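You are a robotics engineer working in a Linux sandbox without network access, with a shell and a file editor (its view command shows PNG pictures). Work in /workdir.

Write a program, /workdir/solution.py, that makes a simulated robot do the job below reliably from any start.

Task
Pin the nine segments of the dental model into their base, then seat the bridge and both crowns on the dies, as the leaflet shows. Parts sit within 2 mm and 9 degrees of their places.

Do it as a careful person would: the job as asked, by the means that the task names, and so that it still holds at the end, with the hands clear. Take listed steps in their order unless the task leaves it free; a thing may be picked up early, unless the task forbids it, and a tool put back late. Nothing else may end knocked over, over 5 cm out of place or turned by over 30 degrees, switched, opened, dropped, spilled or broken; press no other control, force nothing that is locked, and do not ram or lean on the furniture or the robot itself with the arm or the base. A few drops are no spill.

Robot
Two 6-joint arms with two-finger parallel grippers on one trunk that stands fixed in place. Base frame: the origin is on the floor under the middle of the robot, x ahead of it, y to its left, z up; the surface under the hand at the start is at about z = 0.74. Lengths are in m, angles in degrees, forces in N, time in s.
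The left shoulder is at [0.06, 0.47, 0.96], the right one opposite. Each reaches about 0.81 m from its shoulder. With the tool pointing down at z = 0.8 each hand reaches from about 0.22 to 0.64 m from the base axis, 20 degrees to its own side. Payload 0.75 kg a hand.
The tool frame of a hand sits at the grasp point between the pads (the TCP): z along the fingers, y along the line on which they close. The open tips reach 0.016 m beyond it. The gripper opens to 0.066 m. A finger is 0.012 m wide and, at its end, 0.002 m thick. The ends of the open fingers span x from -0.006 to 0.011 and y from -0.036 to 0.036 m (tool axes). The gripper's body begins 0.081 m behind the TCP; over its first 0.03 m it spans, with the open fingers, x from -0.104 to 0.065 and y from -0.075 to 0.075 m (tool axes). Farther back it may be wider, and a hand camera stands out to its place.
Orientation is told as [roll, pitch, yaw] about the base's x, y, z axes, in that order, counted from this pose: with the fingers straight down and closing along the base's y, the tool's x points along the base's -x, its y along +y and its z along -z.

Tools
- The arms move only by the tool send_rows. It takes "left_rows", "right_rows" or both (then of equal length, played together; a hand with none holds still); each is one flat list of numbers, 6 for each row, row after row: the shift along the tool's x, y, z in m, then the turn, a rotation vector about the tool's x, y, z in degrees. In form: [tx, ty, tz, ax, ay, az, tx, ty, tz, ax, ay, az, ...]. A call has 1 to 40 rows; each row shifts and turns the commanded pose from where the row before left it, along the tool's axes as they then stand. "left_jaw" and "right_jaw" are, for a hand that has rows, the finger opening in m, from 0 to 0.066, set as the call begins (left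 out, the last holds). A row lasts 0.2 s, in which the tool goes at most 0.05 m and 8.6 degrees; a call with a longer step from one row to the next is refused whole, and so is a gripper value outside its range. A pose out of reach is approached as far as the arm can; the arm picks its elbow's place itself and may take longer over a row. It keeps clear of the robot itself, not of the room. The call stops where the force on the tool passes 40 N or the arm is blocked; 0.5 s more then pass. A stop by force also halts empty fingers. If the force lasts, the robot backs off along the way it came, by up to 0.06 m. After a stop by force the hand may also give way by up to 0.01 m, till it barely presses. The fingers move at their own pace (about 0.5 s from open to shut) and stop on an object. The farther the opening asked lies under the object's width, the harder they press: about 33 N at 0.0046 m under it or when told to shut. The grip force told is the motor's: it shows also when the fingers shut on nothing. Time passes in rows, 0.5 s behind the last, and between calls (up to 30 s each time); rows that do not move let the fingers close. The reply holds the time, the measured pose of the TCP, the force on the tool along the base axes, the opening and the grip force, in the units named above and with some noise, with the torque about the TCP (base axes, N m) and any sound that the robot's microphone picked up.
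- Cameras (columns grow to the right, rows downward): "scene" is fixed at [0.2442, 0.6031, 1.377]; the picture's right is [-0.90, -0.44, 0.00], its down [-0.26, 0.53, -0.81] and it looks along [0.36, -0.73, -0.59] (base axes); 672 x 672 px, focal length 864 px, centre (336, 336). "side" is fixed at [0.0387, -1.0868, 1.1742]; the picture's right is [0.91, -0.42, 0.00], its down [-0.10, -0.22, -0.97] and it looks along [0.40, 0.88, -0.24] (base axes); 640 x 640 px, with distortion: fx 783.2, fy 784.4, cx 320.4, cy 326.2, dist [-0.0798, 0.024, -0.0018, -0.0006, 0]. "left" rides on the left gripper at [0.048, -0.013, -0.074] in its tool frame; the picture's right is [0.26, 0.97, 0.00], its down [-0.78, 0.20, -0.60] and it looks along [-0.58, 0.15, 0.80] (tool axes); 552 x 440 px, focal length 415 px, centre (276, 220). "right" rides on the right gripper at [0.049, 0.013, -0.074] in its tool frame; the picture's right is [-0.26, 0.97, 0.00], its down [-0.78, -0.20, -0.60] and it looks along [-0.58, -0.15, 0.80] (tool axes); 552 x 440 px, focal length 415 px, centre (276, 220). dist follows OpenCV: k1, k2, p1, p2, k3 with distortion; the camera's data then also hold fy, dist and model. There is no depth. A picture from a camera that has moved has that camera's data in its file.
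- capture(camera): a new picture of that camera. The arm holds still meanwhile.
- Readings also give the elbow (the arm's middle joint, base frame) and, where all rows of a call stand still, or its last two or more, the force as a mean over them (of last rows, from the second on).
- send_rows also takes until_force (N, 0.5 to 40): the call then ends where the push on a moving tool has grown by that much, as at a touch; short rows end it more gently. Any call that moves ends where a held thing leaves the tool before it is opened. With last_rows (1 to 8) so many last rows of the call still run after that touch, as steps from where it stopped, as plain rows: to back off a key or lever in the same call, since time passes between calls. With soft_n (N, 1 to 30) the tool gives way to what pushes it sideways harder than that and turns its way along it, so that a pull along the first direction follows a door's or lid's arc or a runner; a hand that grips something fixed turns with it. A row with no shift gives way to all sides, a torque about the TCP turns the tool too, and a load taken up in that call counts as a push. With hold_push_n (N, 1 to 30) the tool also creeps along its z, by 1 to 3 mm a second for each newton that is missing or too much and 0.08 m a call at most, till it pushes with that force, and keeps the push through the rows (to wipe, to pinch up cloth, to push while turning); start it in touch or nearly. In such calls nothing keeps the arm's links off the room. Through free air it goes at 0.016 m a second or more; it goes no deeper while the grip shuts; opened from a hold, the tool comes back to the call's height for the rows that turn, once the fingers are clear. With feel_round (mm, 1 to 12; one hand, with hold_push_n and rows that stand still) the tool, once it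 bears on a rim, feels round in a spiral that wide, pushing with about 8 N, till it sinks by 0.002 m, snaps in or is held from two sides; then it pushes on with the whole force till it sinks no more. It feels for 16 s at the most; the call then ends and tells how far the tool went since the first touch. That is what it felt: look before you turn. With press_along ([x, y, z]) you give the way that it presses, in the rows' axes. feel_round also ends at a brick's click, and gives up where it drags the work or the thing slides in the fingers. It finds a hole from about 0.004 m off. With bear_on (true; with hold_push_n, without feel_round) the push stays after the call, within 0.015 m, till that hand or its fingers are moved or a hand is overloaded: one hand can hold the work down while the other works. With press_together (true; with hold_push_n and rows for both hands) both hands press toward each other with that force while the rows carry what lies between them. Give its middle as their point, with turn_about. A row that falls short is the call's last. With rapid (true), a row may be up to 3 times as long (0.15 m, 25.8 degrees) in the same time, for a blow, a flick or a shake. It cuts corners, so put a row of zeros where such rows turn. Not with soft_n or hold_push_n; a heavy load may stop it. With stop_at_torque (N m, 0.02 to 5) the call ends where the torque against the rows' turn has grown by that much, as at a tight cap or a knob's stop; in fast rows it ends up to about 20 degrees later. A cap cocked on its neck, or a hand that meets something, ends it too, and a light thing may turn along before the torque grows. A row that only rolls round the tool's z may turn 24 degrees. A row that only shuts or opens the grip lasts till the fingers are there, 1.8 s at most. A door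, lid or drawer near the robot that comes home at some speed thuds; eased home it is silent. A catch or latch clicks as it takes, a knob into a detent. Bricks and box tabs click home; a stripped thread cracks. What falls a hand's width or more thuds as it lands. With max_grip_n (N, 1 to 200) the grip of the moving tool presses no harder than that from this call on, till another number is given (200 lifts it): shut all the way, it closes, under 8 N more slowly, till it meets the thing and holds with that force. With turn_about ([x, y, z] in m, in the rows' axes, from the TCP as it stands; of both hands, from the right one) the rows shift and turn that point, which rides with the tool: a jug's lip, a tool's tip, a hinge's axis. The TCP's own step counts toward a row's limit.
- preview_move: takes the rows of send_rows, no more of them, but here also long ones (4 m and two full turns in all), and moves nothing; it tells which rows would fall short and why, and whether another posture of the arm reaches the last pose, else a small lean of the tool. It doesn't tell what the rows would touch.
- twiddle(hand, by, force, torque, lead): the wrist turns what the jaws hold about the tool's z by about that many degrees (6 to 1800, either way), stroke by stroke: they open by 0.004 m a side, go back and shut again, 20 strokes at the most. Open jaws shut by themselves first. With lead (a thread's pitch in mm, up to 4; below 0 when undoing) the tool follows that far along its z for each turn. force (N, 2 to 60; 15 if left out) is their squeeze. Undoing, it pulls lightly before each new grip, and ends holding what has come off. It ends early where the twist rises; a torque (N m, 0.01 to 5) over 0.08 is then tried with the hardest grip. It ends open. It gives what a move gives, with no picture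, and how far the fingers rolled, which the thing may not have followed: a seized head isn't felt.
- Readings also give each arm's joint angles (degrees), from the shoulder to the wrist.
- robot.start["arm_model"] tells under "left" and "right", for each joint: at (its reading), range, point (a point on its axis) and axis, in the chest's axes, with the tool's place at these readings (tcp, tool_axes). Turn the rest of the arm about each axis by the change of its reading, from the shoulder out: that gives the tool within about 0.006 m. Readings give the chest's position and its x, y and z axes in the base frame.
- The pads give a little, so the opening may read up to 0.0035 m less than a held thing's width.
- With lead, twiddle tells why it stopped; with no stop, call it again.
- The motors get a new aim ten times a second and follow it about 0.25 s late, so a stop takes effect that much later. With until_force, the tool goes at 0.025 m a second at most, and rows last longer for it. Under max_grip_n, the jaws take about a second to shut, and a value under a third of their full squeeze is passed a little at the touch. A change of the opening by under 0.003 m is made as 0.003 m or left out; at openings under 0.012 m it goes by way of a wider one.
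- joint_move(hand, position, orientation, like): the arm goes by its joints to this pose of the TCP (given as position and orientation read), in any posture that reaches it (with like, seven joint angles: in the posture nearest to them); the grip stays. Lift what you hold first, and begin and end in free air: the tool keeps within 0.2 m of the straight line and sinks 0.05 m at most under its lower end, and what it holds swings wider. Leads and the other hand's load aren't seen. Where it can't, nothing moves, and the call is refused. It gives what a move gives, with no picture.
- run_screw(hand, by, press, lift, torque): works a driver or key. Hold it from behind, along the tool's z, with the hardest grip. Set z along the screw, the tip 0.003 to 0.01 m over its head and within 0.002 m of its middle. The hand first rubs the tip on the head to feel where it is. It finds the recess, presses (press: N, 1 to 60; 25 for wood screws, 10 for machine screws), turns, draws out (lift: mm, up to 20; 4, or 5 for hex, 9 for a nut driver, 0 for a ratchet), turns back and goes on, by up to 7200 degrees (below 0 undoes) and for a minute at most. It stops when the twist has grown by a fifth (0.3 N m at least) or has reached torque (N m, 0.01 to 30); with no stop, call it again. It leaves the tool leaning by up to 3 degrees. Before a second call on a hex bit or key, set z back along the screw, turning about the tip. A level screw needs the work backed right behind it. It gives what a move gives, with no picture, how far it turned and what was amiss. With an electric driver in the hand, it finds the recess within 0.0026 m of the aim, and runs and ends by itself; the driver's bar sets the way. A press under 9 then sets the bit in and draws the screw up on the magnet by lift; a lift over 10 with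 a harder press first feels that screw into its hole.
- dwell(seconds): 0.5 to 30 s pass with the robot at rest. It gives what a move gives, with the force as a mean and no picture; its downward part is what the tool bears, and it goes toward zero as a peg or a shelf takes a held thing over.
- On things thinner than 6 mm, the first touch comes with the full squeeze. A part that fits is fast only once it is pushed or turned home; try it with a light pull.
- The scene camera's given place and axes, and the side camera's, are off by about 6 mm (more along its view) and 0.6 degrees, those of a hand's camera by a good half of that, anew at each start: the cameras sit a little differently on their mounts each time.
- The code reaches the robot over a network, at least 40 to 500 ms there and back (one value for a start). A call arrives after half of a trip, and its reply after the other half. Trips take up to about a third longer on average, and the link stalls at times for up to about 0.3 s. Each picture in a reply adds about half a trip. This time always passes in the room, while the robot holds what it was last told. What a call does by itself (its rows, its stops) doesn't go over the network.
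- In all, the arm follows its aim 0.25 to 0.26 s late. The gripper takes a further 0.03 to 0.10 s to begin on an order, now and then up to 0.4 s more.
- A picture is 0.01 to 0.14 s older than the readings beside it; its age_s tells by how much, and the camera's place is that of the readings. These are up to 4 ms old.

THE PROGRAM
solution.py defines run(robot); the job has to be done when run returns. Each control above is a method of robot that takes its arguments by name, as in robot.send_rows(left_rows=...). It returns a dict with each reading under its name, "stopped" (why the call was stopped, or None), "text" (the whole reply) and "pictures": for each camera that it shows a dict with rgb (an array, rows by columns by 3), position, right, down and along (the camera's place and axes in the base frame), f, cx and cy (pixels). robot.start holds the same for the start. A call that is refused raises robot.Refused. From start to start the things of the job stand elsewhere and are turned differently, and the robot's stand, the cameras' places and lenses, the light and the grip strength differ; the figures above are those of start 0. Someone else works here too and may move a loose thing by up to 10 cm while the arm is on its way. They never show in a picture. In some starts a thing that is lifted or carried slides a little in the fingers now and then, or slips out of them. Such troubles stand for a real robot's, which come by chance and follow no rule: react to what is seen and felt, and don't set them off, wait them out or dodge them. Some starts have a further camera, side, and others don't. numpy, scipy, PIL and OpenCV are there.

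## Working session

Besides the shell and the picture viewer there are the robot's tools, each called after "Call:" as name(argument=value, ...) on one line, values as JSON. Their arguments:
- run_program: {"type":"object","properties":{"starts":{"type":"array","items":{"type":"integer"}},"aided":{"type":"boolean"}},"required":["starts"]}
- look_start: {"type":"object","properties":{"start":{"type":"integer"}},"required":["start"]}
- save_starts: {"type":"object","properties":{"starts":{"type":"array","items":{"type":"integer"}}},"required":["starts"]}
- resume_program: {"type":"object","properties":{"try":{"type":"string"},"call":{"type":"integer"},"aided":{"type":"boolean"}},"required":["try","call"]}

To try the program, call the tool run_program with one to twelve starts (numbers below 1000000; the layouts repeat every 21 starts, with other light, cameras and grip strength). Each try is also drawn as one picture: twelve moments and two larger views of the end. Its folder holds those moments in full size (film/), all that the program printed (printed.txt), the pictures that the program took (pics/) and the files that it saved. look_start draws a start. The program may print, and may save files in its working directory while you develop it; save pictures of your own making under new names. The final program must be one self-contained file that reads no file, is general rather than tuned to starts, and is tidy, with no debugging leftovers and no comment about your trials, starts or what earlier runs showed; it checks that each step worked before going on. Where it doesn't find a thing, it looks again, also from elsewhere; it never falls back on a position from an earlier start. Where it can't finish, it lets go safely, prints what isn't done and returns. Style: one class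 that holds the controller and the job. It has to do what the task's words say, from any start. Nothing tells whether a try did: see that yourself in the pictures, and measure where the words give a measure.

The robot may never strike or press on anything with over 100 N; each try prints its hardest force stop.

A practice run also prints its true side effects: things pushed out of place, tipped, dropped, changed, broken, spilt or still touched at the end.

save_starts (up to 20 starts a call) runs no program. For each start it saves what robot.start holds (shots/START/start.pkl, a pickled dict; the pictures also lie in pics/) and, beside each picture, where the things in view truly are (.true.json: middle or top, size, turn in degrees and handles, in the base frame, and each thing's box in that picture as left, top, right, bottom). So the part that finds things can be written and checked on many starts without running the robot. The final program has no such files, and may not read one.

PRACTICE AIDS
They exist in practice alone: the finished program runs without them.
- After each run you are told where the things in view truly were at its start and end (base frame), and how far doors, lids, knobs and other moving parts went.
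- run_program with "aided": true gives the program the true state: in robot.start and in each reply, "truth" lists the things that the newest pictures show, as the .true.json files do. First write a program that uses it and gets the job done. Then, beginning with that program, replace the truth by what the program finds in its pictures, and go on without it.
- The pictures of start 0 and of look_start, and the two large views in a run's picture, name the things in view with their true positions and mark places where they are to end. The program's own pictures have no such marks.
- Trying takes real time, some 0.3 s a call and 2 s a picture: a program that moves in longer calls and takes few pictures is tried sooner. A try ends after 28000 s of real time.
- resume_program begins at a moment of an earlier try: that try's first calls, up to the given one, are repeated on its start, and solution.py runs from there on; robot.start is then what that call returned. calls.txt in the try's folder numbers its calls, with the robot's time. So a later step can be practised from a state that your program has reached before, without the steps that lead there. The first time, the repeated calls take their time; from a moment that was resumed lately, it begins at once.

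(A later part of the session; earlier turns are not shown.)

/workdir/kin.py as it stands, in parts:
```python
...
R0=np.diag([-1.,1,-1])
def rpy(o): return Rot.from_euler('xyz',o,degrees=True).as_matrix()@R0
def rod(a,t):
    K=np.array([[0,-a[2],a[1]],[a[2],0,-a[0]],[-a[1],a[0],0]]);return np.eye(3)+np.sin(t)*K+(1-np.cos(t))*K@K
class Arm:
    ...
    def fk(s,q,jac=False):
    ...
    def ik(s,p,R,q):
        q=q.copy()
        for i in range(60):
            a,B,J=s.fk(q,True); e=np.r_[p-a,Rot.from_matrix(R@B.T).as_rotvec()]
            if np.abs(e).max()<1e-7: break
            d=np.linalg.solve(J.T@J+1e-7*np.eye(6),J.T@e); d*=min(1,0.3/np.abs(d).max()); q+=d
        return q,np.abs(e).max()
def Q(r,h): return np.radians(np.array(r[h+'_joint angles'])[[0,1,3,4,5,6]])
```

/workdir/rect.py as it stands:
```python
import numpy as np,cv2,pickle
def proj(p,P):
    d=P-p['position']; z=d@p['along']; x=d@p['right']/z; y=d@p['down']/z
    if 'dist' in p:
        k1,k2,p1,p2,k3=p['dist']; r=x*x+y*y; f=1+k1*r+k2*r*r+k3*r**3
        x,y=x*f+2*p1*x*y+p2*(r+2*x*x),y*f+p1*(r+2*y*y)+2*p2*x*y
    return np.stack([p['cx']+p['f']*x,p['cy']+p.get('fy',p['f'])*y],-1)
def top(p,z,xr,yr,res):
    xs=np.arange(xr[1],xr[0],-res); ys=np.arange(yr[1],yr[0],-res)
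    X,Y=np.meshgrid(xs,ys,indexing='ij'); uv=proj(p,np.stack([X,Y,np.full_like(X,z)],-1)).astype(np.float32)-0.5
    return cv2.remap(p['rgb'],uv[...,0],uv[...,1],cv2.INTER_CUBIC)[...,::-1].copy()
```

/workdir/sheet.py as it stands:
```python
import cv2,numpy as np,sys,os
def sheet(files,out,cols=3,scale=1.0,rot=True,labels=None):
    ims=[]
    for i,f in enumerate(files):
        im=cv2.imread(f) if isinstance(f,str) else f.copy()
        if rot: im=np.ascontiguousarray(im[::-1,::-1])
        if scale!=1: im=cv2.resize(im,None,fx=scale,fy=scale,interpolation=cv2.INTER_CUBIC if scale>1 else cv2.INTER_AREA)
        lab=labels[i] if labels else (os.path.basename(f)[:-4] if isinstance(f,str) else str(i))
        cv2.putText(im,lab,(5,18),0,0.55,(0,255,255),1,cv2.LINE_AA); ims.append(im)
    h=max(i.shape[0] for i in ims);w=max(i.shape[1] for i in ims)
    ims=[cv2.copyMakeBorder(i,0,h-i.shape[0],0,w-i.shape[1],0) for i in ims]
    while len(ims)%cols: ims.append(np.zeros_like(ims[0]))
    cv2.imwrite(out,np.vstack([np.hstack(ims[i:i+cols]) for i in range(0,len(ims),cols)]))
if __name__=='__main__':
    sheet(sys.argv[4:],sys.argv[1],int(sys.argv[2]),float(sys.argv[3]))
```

View /workdir/tmp/a.png

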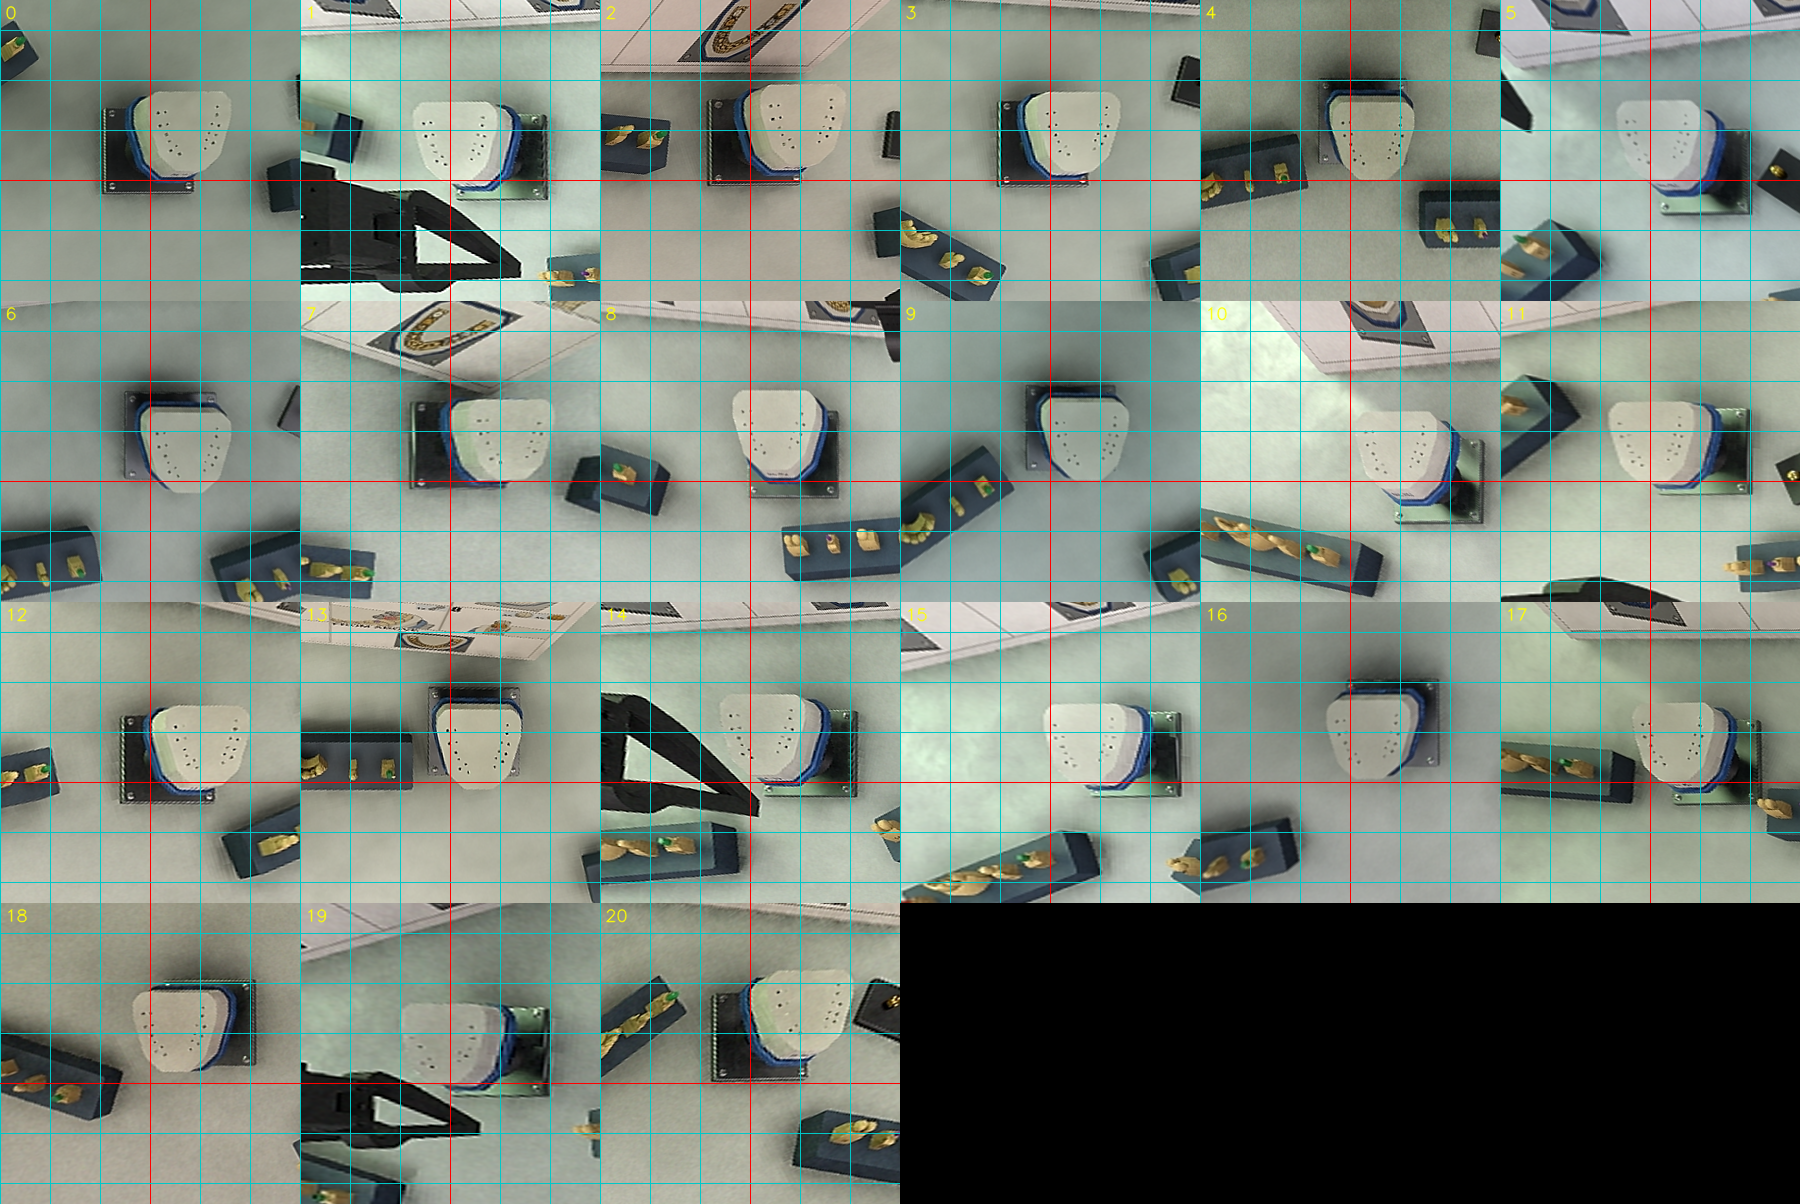

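```bash
cd /workdir; cat > dev.py <<'E'
import sys; sys.path.insert(0,'/workdir')
from kin import *
np.set_printoptions(precision=4,suppress=True,linewidth=200)
CAM={'left':(np.array([0.048,-0.013,-0.074]),np.array([-0.58,0.15,0.80])),'right':(np.array([0.049,0.013,-0.074]),np.array([-0.58,-0.15,0.80]))}
def tool(az,tilt,flip=False):
    R=Rot.from_euler('yz',[-tilt,az],degrees=True).as_matrix()@R0
    return R@np.diag([-1.,-1,1]) if flip else R
def ori(R): return [float(v) for v in Rot.from_matrix(R@R0.T).as_euler('xyz',degrees=True)]
def solve(a,p,R,q0=None):
    best=None
    seeds=[q0] if q0 is not None else []
    w=p-0.2*R[:,2]-a.pt[1]
    if np.linalg.norm(w)>0.603: return None
    az=np.arctan2(w[1],w[0])*a.ax[0][2]
    seeds+=[np.array([az,0.6,1.2,r,1.2,t]) for r in (0,-1,1) for t in (0,-2,2)]
    for s in seeds:
        q,e=a.ik(p,R,s); q=(q+np.pi)%(2*np.pi)-np.pi
        if e<1e-5 and q[2]>0.25 and q[4]>0 and (q>a.rng[:,0]+0.02).all() and (q<a.rng[:,1]-0.02).all(): return q
class X:
    def __init__(s,robot):
        s.r=robot; s.last=robot.start; s.log=[]
        st=robot.start if 'arm_model' in robot.start else pickle.load(open('/workdir/shots/0/start.pkl','rb'))
        s.A={h:Arm(st,h) for h in CAM}
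        s.cmd={h:(np.array(s.last[h+'_position']),rpy(s.last[h+'_orientation'])) for h in CAM}
    def note(s,k,h,r):
        s.last=r; p,R=s.cmd[h]; s.log.append((k,h,p,R,r))
        if not getattr(s,'quiet',False): print(k,h,p,'->',r[h+'_position'],r[h+'_orientation'],r[h+'_joint angles'],r[h+'_wrist_force'],r[h+'_grip_width'],r[h+'_grasp_force'],r['stopped'],r['t'],[k for k in r if 'sound' in k or 'reach' in k])
        return r
    def jm(s,h,p,R):
        p=np.array(p,float); q=solve(s.A[h],p,R,Q(s.last,h))
        if q is None: print('UNREACH',h,p,ori(R)); return None
        d=np.degrees(q); r=s.r.joint_move(hand=h,position=[float(v) for v in p],orientation=ori(R),like=[float(v) for v in np.insert(d,2,0)])
        s.cmd[h]=(p,R); return s.note('jm',h,r)
    def go(s,h,p,R=None,jaw=None,step=0.03,hold=0,check=True,**kw):
        p=np.array(p,float); p0,Ra=s.cmd[h]; R=Ra if R is None else R
        if check and solve(s.A[h],p,R,Q(s.last,h)) is None: print('UNREACH',h,p,ori(R)); return None
        rv=Rot.from_matrix(Ra.T@R).as_rotvec()
        n=max(1,int(np.ceil(max(np.linalg.norm(p-p0)/step,np.degrees(np.linalg.norm(rv))/7))))
        rows=[];Rc=Ra
        for i in range(n):
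            rows+=list(Rc.T@(p-p0)/n)+list(np.degrees(rv)/n); Rc=Rc@Rot.from_rotvec(rv/n).as_matrix()
        a={h+'_rows':[float(v) for v in rows]+[0.]*6*hold}
        if jaw is not None: a[h+'_jaw']=jaw
        r=s.r.send_rows(**a,**kw); s.cmd[h]=(p,R)
        return s.note('go',h,r)
    def look(s,h,T,d,az,tilt,flip=False,jm=False,zmin=0.80):
        R=tool(az,tilt,flip); c,a=CAM[h]; p=np.array(T)-R@(c+d*a)
        if (p+0.016*R[:,2])[2]<zmin: print('LOW',p); return None
        r=s.jm(h,p,R) if jm else s.go(h,p,R,hold=2)
        return s.cap(h) if r else None
    def cap(s,h):
        r=s.r.capture(camera=h); s.log.append(('cap',h,None,s.last,r)); return r
    def save(s): pickle.dump(s.log,open('log.pkl','wb'))
E
cat > solution.py <<'E'
import sys; sys.path.insert(0,'/workdir')
from dev import *
def run(robot):
    x=X(robot)
    x.jm('right',[0.35,-0.3,0.98],tool(0,0))
    x.jm('left',[0.40,0.2,0.98],tool(0,20))
    for z,ys in ((0.925,(0.275,0.175,0.075,-0.025)),(0.85,(-0.025,0.075,0.175,0.275)),(0.79,(0.225,0.025))):
        for y in ys:
            x.look('left',[0.615+(z-0.74)*0.7,y,z],0.17,-20 if y<0.1 else -8,30,zmin=0.82)
    x.jm('left',[0.35,0.3,0.98],tool(0,0))
    B=[0.545,-0.028,0.795]
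    x.jm('right',[0.45,-0.1,0.92],tool(30,20))
    for d,az,t in ((0.2,40,10),(0.15,45,15),(0.13,45,25),(0.13,10,35),(0.13,-10,45),(0.13,80,35),(0.14,40,45)):
        x.look('right',B,d,az,t,zmin=0.805)
    x.save()
E
```

```text
(no output)
```

Call:
run_program(starts=[2])

```text
start 2: the program ran to its end; ended at 18 s after 16 calls; force stops 0; side effects: none; picture: runs/004_start2/film.png
truly, at the start (base frame, m): front teeth segment middle [0.546, 0.183, 0.768], turned -96.0 degrees; canine segment middle [0.538, 0.137, 0.768], turned -96.0 degrees; premolar segment middle [0.444, -0.173, 0.768], turned -86.0 degrees; blue die middle [0.452, -0.282, 0.767], turned -86.0 degrees; green die middle [0.534, 0.103, 0.767], turned -96.0 degrees; purple die middle [0.446, -0.209, 0.767], turned -86.0 degrees; bare ridge segment middle [0.454, -0.316, 0.763], turned -86.0 degrees; red die middle [0.548, 0.232, 0.767], turned -96.0 degrees; back molar segment middle [0.449, -0.245, 0.767], turned -86.0 degrees; gold crown middle [0.544, -0.187, 0.75], turned -98.0 degrees; white crown middle [0.533, -0.276, 0.75], turned -98.0 degrees; silver bridge middle [0.539, -0.232, 0.75], turned -8.0 degrees; die stand middle [0.541, 0.167, 0.751], turned -96.0 degrees; die stand middle [0.449, -0.244, 0.751], turned -86.0 degrees; mixing tile middle [0.539, -0.232, 0.743], turned -98.0 degrees; leaflet middle [0.71, 0.125, 0.873], turned -91.0 degrees
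truly, at the end (base frame, m): front teeth segment middle [0.546, 0.183, 0.768], turned -96.0 degrees; canine segment middle [0.538, 0.137, 0.768], turned -96.0 degrees; premolar segment middle [0.444, -0.173, 0.768], turned -86.0 degrees; blue die middle [0.452, -0.282, 0.767], turned -86.0 degrees; green die middle [0.534, 0.103, 0.767], turned -96.0 degrees; purple die middle [0.446, -0.209, 0.767], turned -86.0 degrees; bare ridge segment middle [0.454, -0.316, 0.763], turned -86.0 degrees; red die middle [0.548, 0.232, 0.767], turned -96.0 degrees; back molar segment middle [0.449, -0.245, 0.767], turned -86.0 degrees; gold crown middle [0.544, -0.187, 0.75], turned -98.0 degrees; white crown middle [0.533, -0.276, 0.75], turned -98.0 degrees; silver bridge middle [0.539, -0.232, 0.75], turned -8.0 degrees; mixing tile middle [0.539, -0.232, 0.743], turned -98.0 degrees; die stand middle [0.449, -0.244, 0.751], turned -86.0 degrees; die stand middle [0.541, 0.167, 0.751], turned -96.0 degrees; leaflet middle [0.71, 0.125, 0.873], turned -91.0 degrees
jm right [ 0.35 -0.3   0.98] -> [0.3504, -0.3021, 0.9724] [-0.8, 1.4, -0.1] [30.0, -0.9, 0.0, 108.1, 0.1, 74.4, 30.0] [4.2, 2.0, 0.3] 0.066 0.0 None 1.2 []
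jm left [0.4  0.2  0.98] -> [0.3982, 0.1988, 0.9672] [1.0, -18.4, 0.2] [45.0, 8.5, 0.0, 99.1, -15.6, 60.9, 51.6] [3.9, -4.8, 0.5] 0.066 0.1 None 2.6 []
go left [0.6687 0.273  0.9534] -> [0.6646, 0.2746, 0.9416] [0.4, -28.3, -7.9] [19.8, 41.6, 0.0, 53.5, -7.1, 57.4, 14.3] [-8.9, 2.7, -1.6] 0.066 0.1 None 5.5 []
UNREACH left [0.6687 0.173  0.9534] [0.0, -29.999999999999993, -8.0]
UNREACH left [0.6699 0.0888 0.9534] [-1.5902773407317584e-15, -29.999999999999993, -19.999999999999996]
UNREACH left [ 0.6699 -0.0112  0.9534] [-1.5902773407317584e-15, -29.999999999999993, -19.999999999999996]
UNREACH left [ 0.6174 -0.0112  0.8784] [-1.5902773407317584e-15, -29.999999999999993, -19.999999999999996]
go left [0.6174 0.0888 0.8784] -> [0.6121, 0.0898, 0.862] [0.4, -28.4, -20.5] [37.0, 55.9, 0.0, 41.9, -9.9, 55.3, 20.2] [-7.9, 6.5, -0.2] 0.066 0.2 None 8.0 []
go left [0.6162 0.173  0.8784] -> [0.6106, 0.1767, 0.8523] [1.2, -27.5, -8.9] [31.7, 45.5, 0.0, 63.6, -15.8, 46.8, 31.4] [8.1, -4.9, -2.0] 0.066 0.1 None 9.6 []
go left [0.6162 0.273  0.8784] -> [0.6113, 0.2755, 0.8561] [0.5, -27.7, -8.1] [21.8, 36.4, 0.0, 80.0, -11.3, 37.3, 21.2] [7.1, -2.3, -1.6] 0.066 0.0 None 11.5 []
LOW [0.5742 0.223  0.8184]
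LOW [0.5754 0.0388 0.8184]
jm left [0.35 0.3  0.98] -> [0.3517, 0.3013, 0.9719] [0.5, 0.9, -0.2] [30.0, -1.0, 0.0, 108.4, 0.0, 73.7, 29.8] [4.4, -1.2, 0.5] 0.066 0.0 None 13.1 []
jm right [ 0.45 -0.1   0.92] -> [0.4453, -0.1057, 0.9096] [-0.2, -18.4, 29.3] [45.3, 26.6, 0.0, 83.3, -6.5, 52.6, 19.1] [-3.7, -4.0, -0.4] 0.066 0.1 None 14.4 []
go right [ 0.4721 -0.067   0.8681] -> [0.4658, -0.069, 0.8559] [-0.1, -8.5, 40.2] [45.0, 44.2, 0.0, 61.3, -0.9, 66.1, 5.0] [-6.2, -5.0, -0.2] 0.066 0.1 None 16.0 []
go right [ 0.5039 -0.0557  0.8296] -> [0.4956, -0.0593, 0.8157] [0.1, -13.5, 45.0] [43.1, 50.1, 0.0, 58.7, 0.7, 57.8, -2.2] [-6.0, -5.0, 0.6] 0.066 0.1 None 17.4 []
LOW [ 0.5145 -0.0493  0.811 ]
LOW [ 0.5056 -0.0283  0.8044]
LOW [ 0.5069 -0.0147  0.7975]
LOW [ 0.5319 -0.0651  0.8044]
LOW [ 0.5018 -0.0538  0.7991]
```

```bash
cd /workdir; P=runs/004_start2/pics; ls $P; python3 sheet.py tmp/a.png 2 1.7 $P/004_left.png $P/006_left.png $P/008_left.png $P/010_left.png;python3 sheet.py tmp/b.png 2 1.7 $P/014_right.png $P/016_right.png
```

```text
000_left.json
000_left.png
000_right.json
000_right.png
000_scene.json
000_scene.png
000_side.json
000_side.png
005_left.json
005_left.png
007_left.json
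007_left.png
009_left.json
009_left.png
012_left.json
012_left.png
016_right.json
016_right.png
019_right.json
019_right.png[ WARN:0@0.010] global loadsave.cpp:275 findDecoder imread_('runs/004_start2/pics/004_left.png'): can't open/read file: check file path/integrity
Traceback (most recent call last):
  File "/workdir/sheet.py", line 15, in <module>
    sheet(sys.argv[4:],sys.argv[1],int(sys.argv[2]),float(sys.argv[3]))
    ~~~~~^^^^^^^^^^^^^^^^^^^^^^^^^^^^^^^^^^^^^^^^^^^^^^^^^^^^^^^^^^^^^^
  File "/workdir/sheet.py", line 6, in sheet
    if rot: im=np.ascontiguousarray(im[::-1,::-1])
                                    ~~^^^^^^^^^^^
TypeError: 'NoneType' object is not subscriptable
[ WARN:0@0.011] global loadsave.cpp:275 findDecoder imread_('runs/004_start2/pics/014_right.png'): can't open/read file: check file path/integrity
Traceback (most recent call last):
  File "/workdir/sheet.py", line 15, in <module>
    sheet(sys.argv[4:],sys.argv[1],int(sys.argv[2]),float(sys.argv[3]))
    ~~~~~^^^^^^^^^^^^^^^^^^^^^^^^^^^^^^^^^^^^^^^^^^^^^^^^^^^^^^^^^^^^^^
  File "/workdir/sheet.py", line 6, in sheet
    if rot: im=np.ascontiguousarray(im[::-1,::-1])
                                    ~~^^^^^^^^^^^
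TypeError: 'NoneType' object is not subscriptable
```

View /workdir/tmp/a.png

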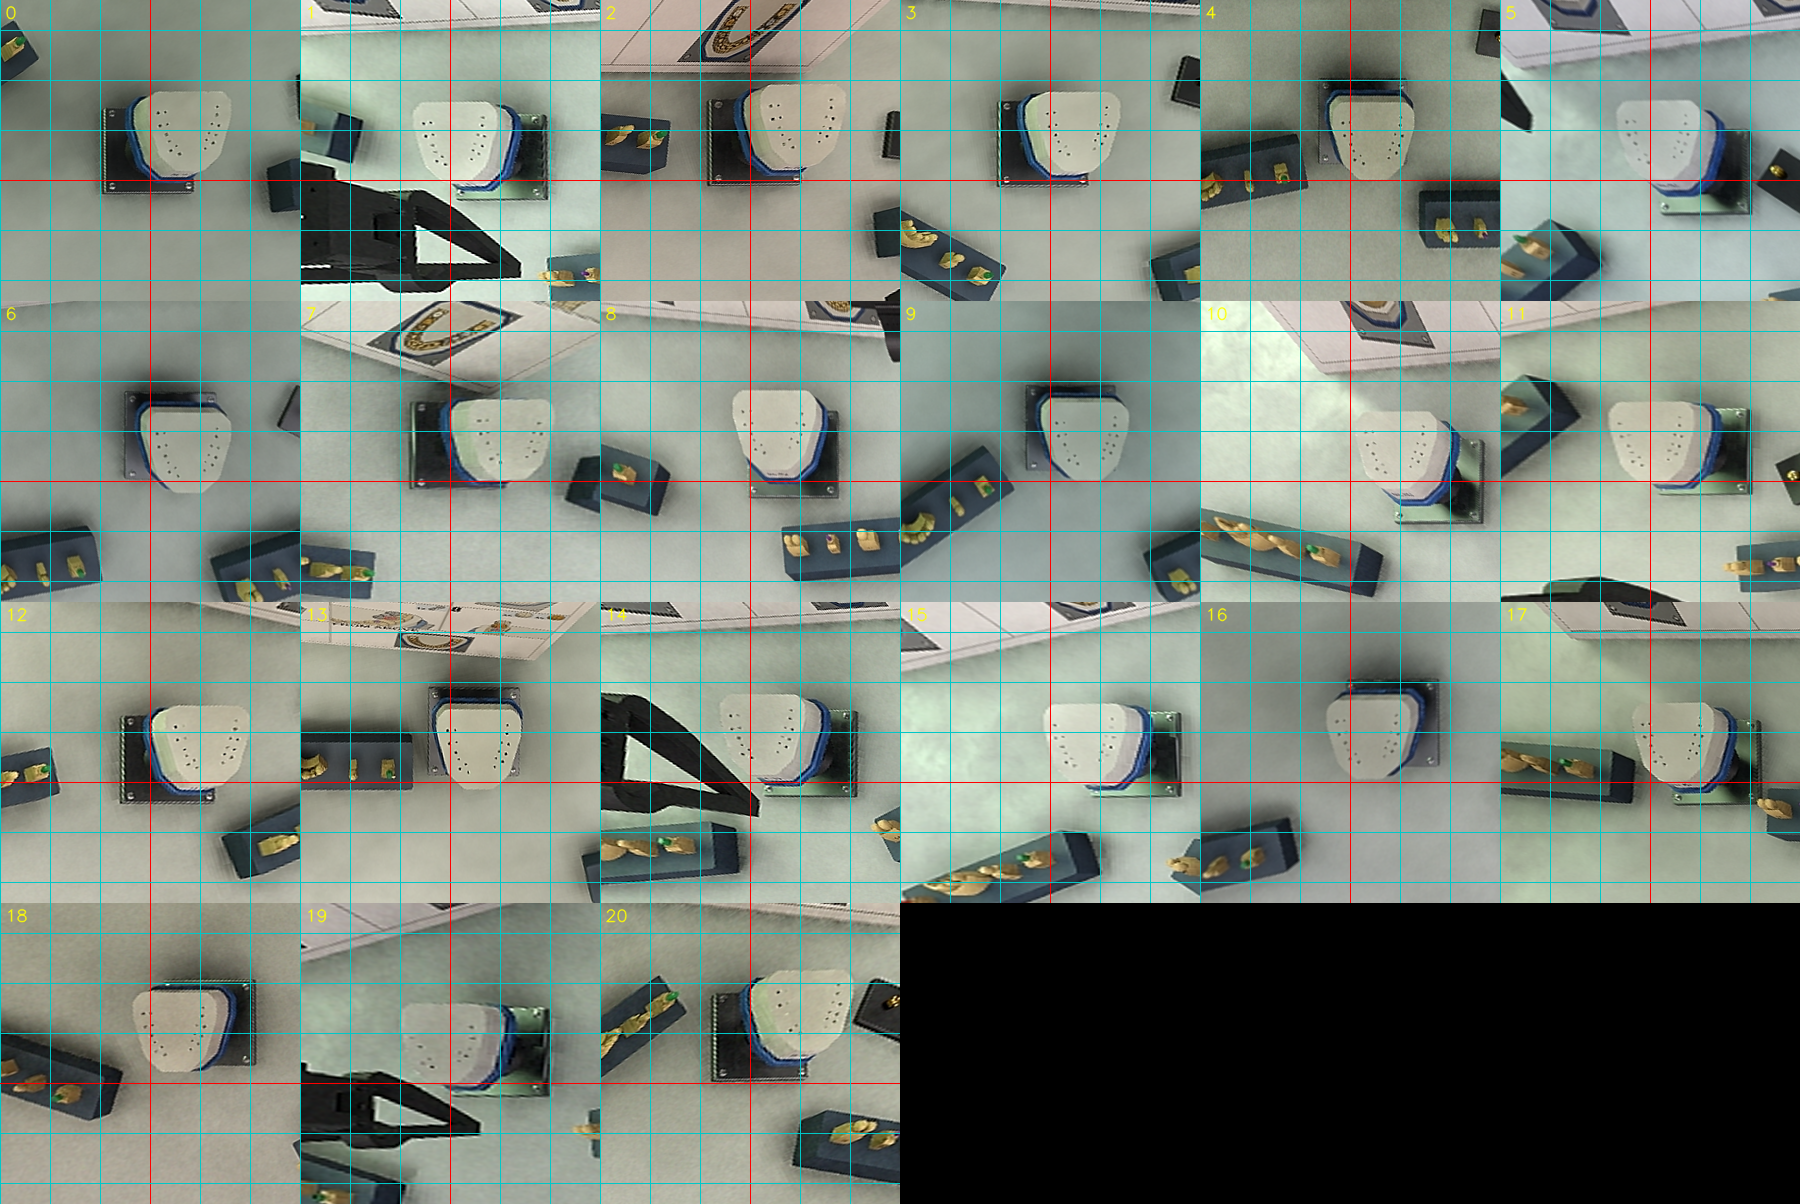

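View /workdir/tmp/b.png

```text
The path /workdir/tmp/b.png does not exist. Please provide a valid path.
```

```bash
cd /workdir; P=runs/004_start2/pics; python3 sheet.py tmp/a.png 2 1.6 $P/005_left.png $P/007_left.png $P/009_left.png $P/012_left.png $P/016_right.png $P/019_right.png
```

```text
(no output)
```

View /workdir/tmp/a.png

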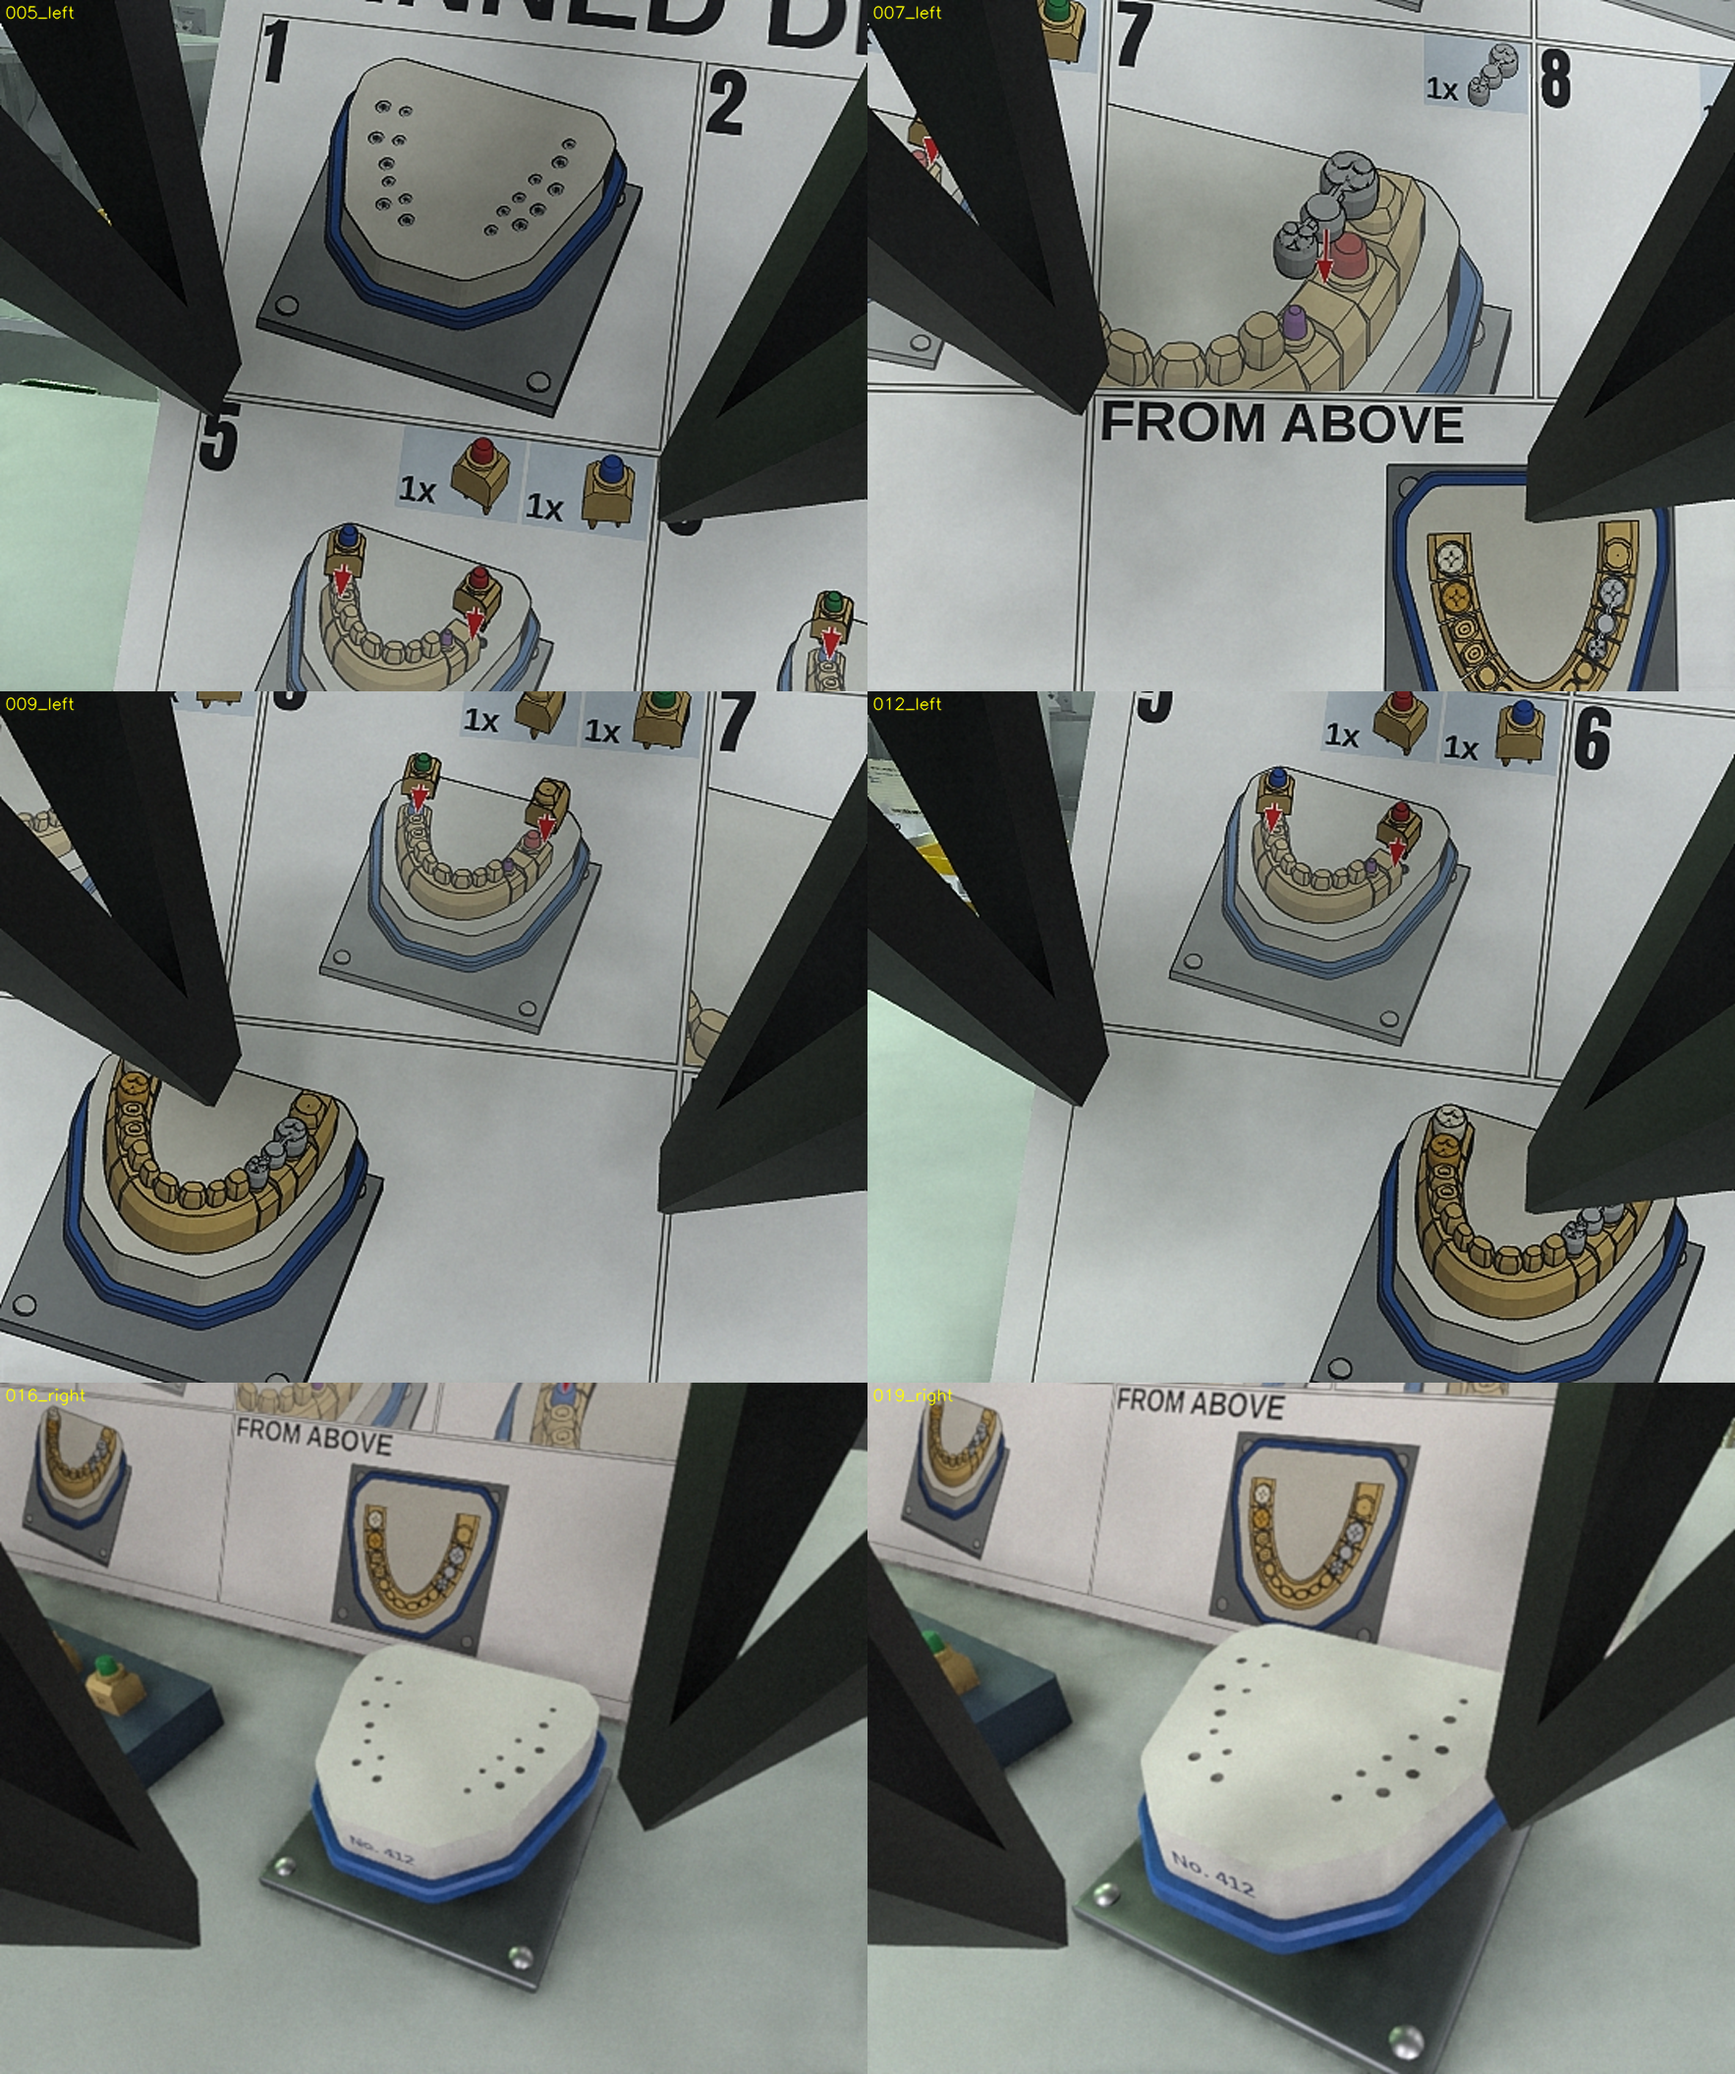

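```bash
cd /workdir
cat > solution.py <<'E'
import sys; sys.path.insert(0,'/workdir')
from dev import *
def run(robot):
    x=X(robot); h='right'
    r=x.jm('left',[0.35,0.3,0.98],tool(0,0))
    r=x.jm(h,[0.55,-0.05,0.86],tool(0,42))
    x.go(h,x.cmd[h][0],hold=3); x.note('dw',h,robot.dwell(seconds=3))
    x.cmd[h]=(np.array(r[h+'_position']),rpy(r[h+'_orientation']))
    a=x.A[h]; q0=solve(a,*x.cmd[h],Q(r,h)); x.quiet=True
    seq=np.r_[np.arange(1,7),np.arange(5,-7,-1),np.arange(-5,7),np.arange(5,-1,-1)]
    for j,stp in enumerate([0.2,0.2,0.3,0.5,0.5,0.5]):
        for k in seq:
            q=q0.copy(); q[j]+=np.radians(k*stp)
            x.go(h,*a.fk(q),check=False)
            if abs(k)==6:
                for _ in range(2): x.note('dw',h,robot.dwell(seconds=2))
    x.save()
E
```

```text
(no output)
```

Call:
run_program(starts=[0], aided=true)

```text
start 0: the program ran to its end; ended at 274 s after 256 calls; force stops 0; side effects: none; picture: runs/005_start0/film.png
truly, at the start (base frame, m): front teeth segment middle [0.59, 0.203, 0.768], turned -57.0 degrees; canine segment middle [0.613, 0.162, 0.768], turned -57.0 degrees; premolar segment middle [0.5, -0.177, 0.768], turned -85.0 degrees; blue die middle [0.51, -0.286, 0.767], turned -85.0 degrees; green die middle [0.632, 0.133, 0.767], turned -57.0 degrees; purple die middle [0.503, -0.212, 0.767], turned -85.0 degrees; bare ridge segment middle [0.513, -0.319, 0.763], turned -85.0 degrees; red die middle [0.561, 0.242, 0.767], turned -57.0 degrees; back molar segment middle [0.507, -0.248, 0.767], turned -85.0 degrees; gold crown middle [0.598, -0.21, 0.75], turned -87.0 degrees; white crown middle [0.603, -0.3, 0.75], turned -87.0 degrees; silver bridge middle [0.601, -0.255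, 0.75], turned 3.0 degrees; die stand middle [0.507, -0.248, 0.751], turned -85.0 degrees; die stand middle [0.596, 0.187, 0.751], turned -57.0 degrees; mixing tile middle [0.6, -0.255, 0.743], turned -87.0 degrees
truly, at the end (base frame, m): front teeth segment middle [0.59, 0.203, 0.768], turned -57.0 degrees; canine segment middle [0.613, 0.162, 0.768], turned -57.0 degrees; premolar segment middle [0.5, -0.177, 0.768], turned -85.0 degrees; blue die middle [0.51, -0.286, 0.767], turned -85.0 degrees; green die middle [0.632, 0.133, 0.767], turned -57.0 degrees; purple die middle [0.503, -0.212, 0.767], turned -85.0 degrees; bare ridge segment middle [0.513, -0.319, 0.763], turned -85.0 degrees; red die middle [0.561, 0.242, 0.767], turned -57.0 degrees; back molar segment middle [0.507, -0.248, 0.767], turned -85.0 degrees; gold crown middle [0.598, -0.21, 0.75], turned -87.0 degrees; white crown middle [0.603, -0.3, 0.75], turned -87.0 degrees; silver bridge middle [0.601, -0.255, 0.75], turned 3.0 degrees; die stand middle [0.507, -0.248, 0.751], turned -85.0 degrees; die stand middle [0.596, 0.187, 0.751], turned -57.0 degrees; mixing tile middle [0.6, -0.255, 0.743], turned -87.0 degrees; leaflet middle [0.827, 0.007, 0.873], turned -89.0 degrees
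jm left [0.35 0.3  0.98] -> [0.3493, 0.2989, 0.9727] [0.6, 1.2, 0.0] [30.5, -1.0, 0.0, 108.1, 0.1, 74.3, 30.4] [3.4, -3.1, 0.9] 0.066 0.0 None 1.7 []
jm right [ 0.55 -0.05  0.86] -> [0.5463, -0.0566, 0.8459] [-1.7, -40.4, 0.7] [49.5, 50.5, 0.0, 60.4, -41.7, 49.5, 71.7] [-5.4, -6.1, 0.6] 0.066 0.1 None 3.4 []
go right [ 0.55 -0.05  0.86] -> [0.547, -0.0562, 0.8461] [-1.6, -40.6, 0.7] [49.5, 50.5, 0.0, 60.3, -41.9, 49.4, 71.8] [-5.2, -5.4, 1.5] 0.066 0.0 None 4.8 []
dw right [ 0.55 -0.05  0.86] -> [0.5471, -0.0557, 0.8463] [-1.6, -40.6, 0.7] [49.5, 50.6, 0.0, 60.2, -41.9, 49.4, 71.8] [-3.7, -4.6, 2.2] 0.066 0.1 None 8.4 []
```

```bash
cd /workdir; cat >> kin.py <<'E'
def ideal(h):
    a=Arm.__new__(Arm); sg=1 if h=='left' else -1; y=0.47*sg
    a.at=np.zeros(6); a.rng=np.radians([[-175,175],[-104,70],[2,178],[-175,175],[-105,126],[-175,175]])
    a.pt=np.array([[0.06,y,0.912],[0.06,y,0.96],[0.12,y,1.26],[0.12,y,1.46],[0.12,y,1.56],[0.12,y,1.665]])
    a.ax=np.array([[0,0,-sg],[0,1,0],[0,1,0],[0,0,-sg],[0,1,0],[0,0,-sg]],float); a.tcp=np.array([0.12,y,1.7597]); a.R=np.eye(3); return a
def qfit(a,r,h):
    q=Q(r,h); q0=q.copy(); p=np.array(r[h+'_position']); R=rpy(r[h+'_orientation']); el=np.array(r[h+'_elbow'])
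    for _ in range(2):
        b,B,J=a.fk(q,True)
        Ra=rod(a.ax[0],q[0]); e=a.pt[1]+Ra@rod(a.ax[1],q[1])@(a.pt[2]-a.pt[1]); Je=np.zeros((3,6)); Je[:,0]=np.cross(a.ax[0],e-a.pt[1]); Je[:,1]=np.cross(Ra@a.ax[1],e-a.pt[1])
        w=1e-4/np.radians(0.1)
        q=q+np.linalg.lstsq(np.vstack([J[:3],J[3:]*w,np.eye(6)*w,Je]),np.r_[p-b,Rot.from_matrix(R@B.T).as_rotvec()*w,(q0-q)*w,el-e],rcond=None)[0]
    return q
E
cat > plot.py <<'E'
import numpy as np,cv2
def plot(series,w=420,h=320,title=''):
    im=np.full((h,w,3),255,np.uint8); X=np.concatenate([s[0] for s in series]);Y=np.concatenate([s[1] for s in series])
    x0,x1,y0,y1=X.min(),X.max()+1e-9,Y.min(),Y.max()+1e-9
    f=lambda x,y:(int(40+(x-x0)/(x1-x0)*(w-50)),int(h-20-(y-y0)/(y1-y0)*(h-45)))
    for v in np.linspace(y0,y1,5): cv2.line(im,f(x0,v),f(x1,v),(225,225,225)); cv2.putText(im,'%.3g'%v,(0,f(x0,v)[1]),0,0.35,(0,0,0))
    for v in np.linspace(x0,x1,5): cv2.line(im,f(v,y0),f(v,y1),(225,225,225)); cv2.putText(im,'%.3g'%v,(f(v,y0)[0]-15,h-5),0,0.35,(0,0,0))
    C=[(200,0,0),(0,0,220),(0,150,0),(0,140,255),(180,0,180),(120,120,0),(0,0,0)]
    for k,s in enumerate(series):
        P=[f(a,b) for a,b in zip(s[0],s[1])]
        for i,p in enumerate(P):
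            cv2.circle(im,p,2,C[k%7],-1)
            if i and len(s)<3: cv2.line(im,P[i-1],p,C[k%7],1,cv2.LINE_AA)
    cv2.putText(im,title,(45,15),0,0.5,(0,0,0)); return im
E
python3 - <<'E'
from kin import *
from plot import *
from sheet import sheet
np.set_printoptions(precision=3,suppress=True,linewidth=200)
st=pickle.load(open('shots/0/start.pkl','rb')); log=pickle.load(open('runs/005_start0/log.pkl','rb'))
for h in ('left','right'):
    a=ideal(h); b=Arm(st,h); q=b.at
    print(h,a.fk(q)[0]-b.fk(q)[0],a.fk(q,True)[2][3:].T-b.ax)
h='right';a=ideal(h)
L=log[4:]; qm=np.array([qfit(a,l[4],h) for l in L]); qc=np.array([a.ik(l[2],l[3],q)[0] for l,q in zip(L,qm)])
print('fit res',np.std([(a.fk(q)[0]-l[4][h+'_position'])*1e3 for l,q in zip(L,qm)],axis=0),np.mean([(a.fk(q)[0]-l[4][h+'_position'])*1e3 for l,q in zip(L,qm)],axis=0))
tau=np.array([a.fk(q,True)[2].T@np.r_[l[4][h+'_wrist_force'],l[4][h+'_moment']] for l,q in zip(L,qm)])
qm=np.degrees(qm);qc=np.degrees(qc); n=len(L)//6; ims=[]
for j in range(6):
    s=slice(j*n,j*n+n); c=qc[0:n].mean(0)[j] if j else qc[-1,0]
    ims.append(plot([(qc[s,j]-c,qm[s,j]-c)],title=f'j{j} q vs cmd'))
for j in range(6):
    ims.append(plot([(qc[:,j]-qm[:,j],tau[:,j],0)],title=f'j{j} tau vs err'))
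for j in range(6):
    ims.append(plot([(np.arange(len(L)),qc[:,j]-qm[:,j])],title=f'j{j} err'))
sheet(ims,'tmp/a.png',3,1,rot=False,labels=['']*18)
E
```

```text
left [ 0. -0. -0.] [[ 0.  0.  0.]
 [ 0. -0.  0.]
 [ 0. -0.  0.]
 [ 0.  0. -0.]
 [ 0. -0.  0.]
 [-0.  0.  0.]]
right [0. 0. 0.] [[ 0.  0.  0.]
 [-0. -0.  0.]
 [-0. -0.  0.]
 [ 0. -0.  0.]
 [-0. -0.  0.]
 [ 0.  0. -0.]]
fit res [0.091 0.046 0.053] [ 0.055  0.018 -0.023]
```

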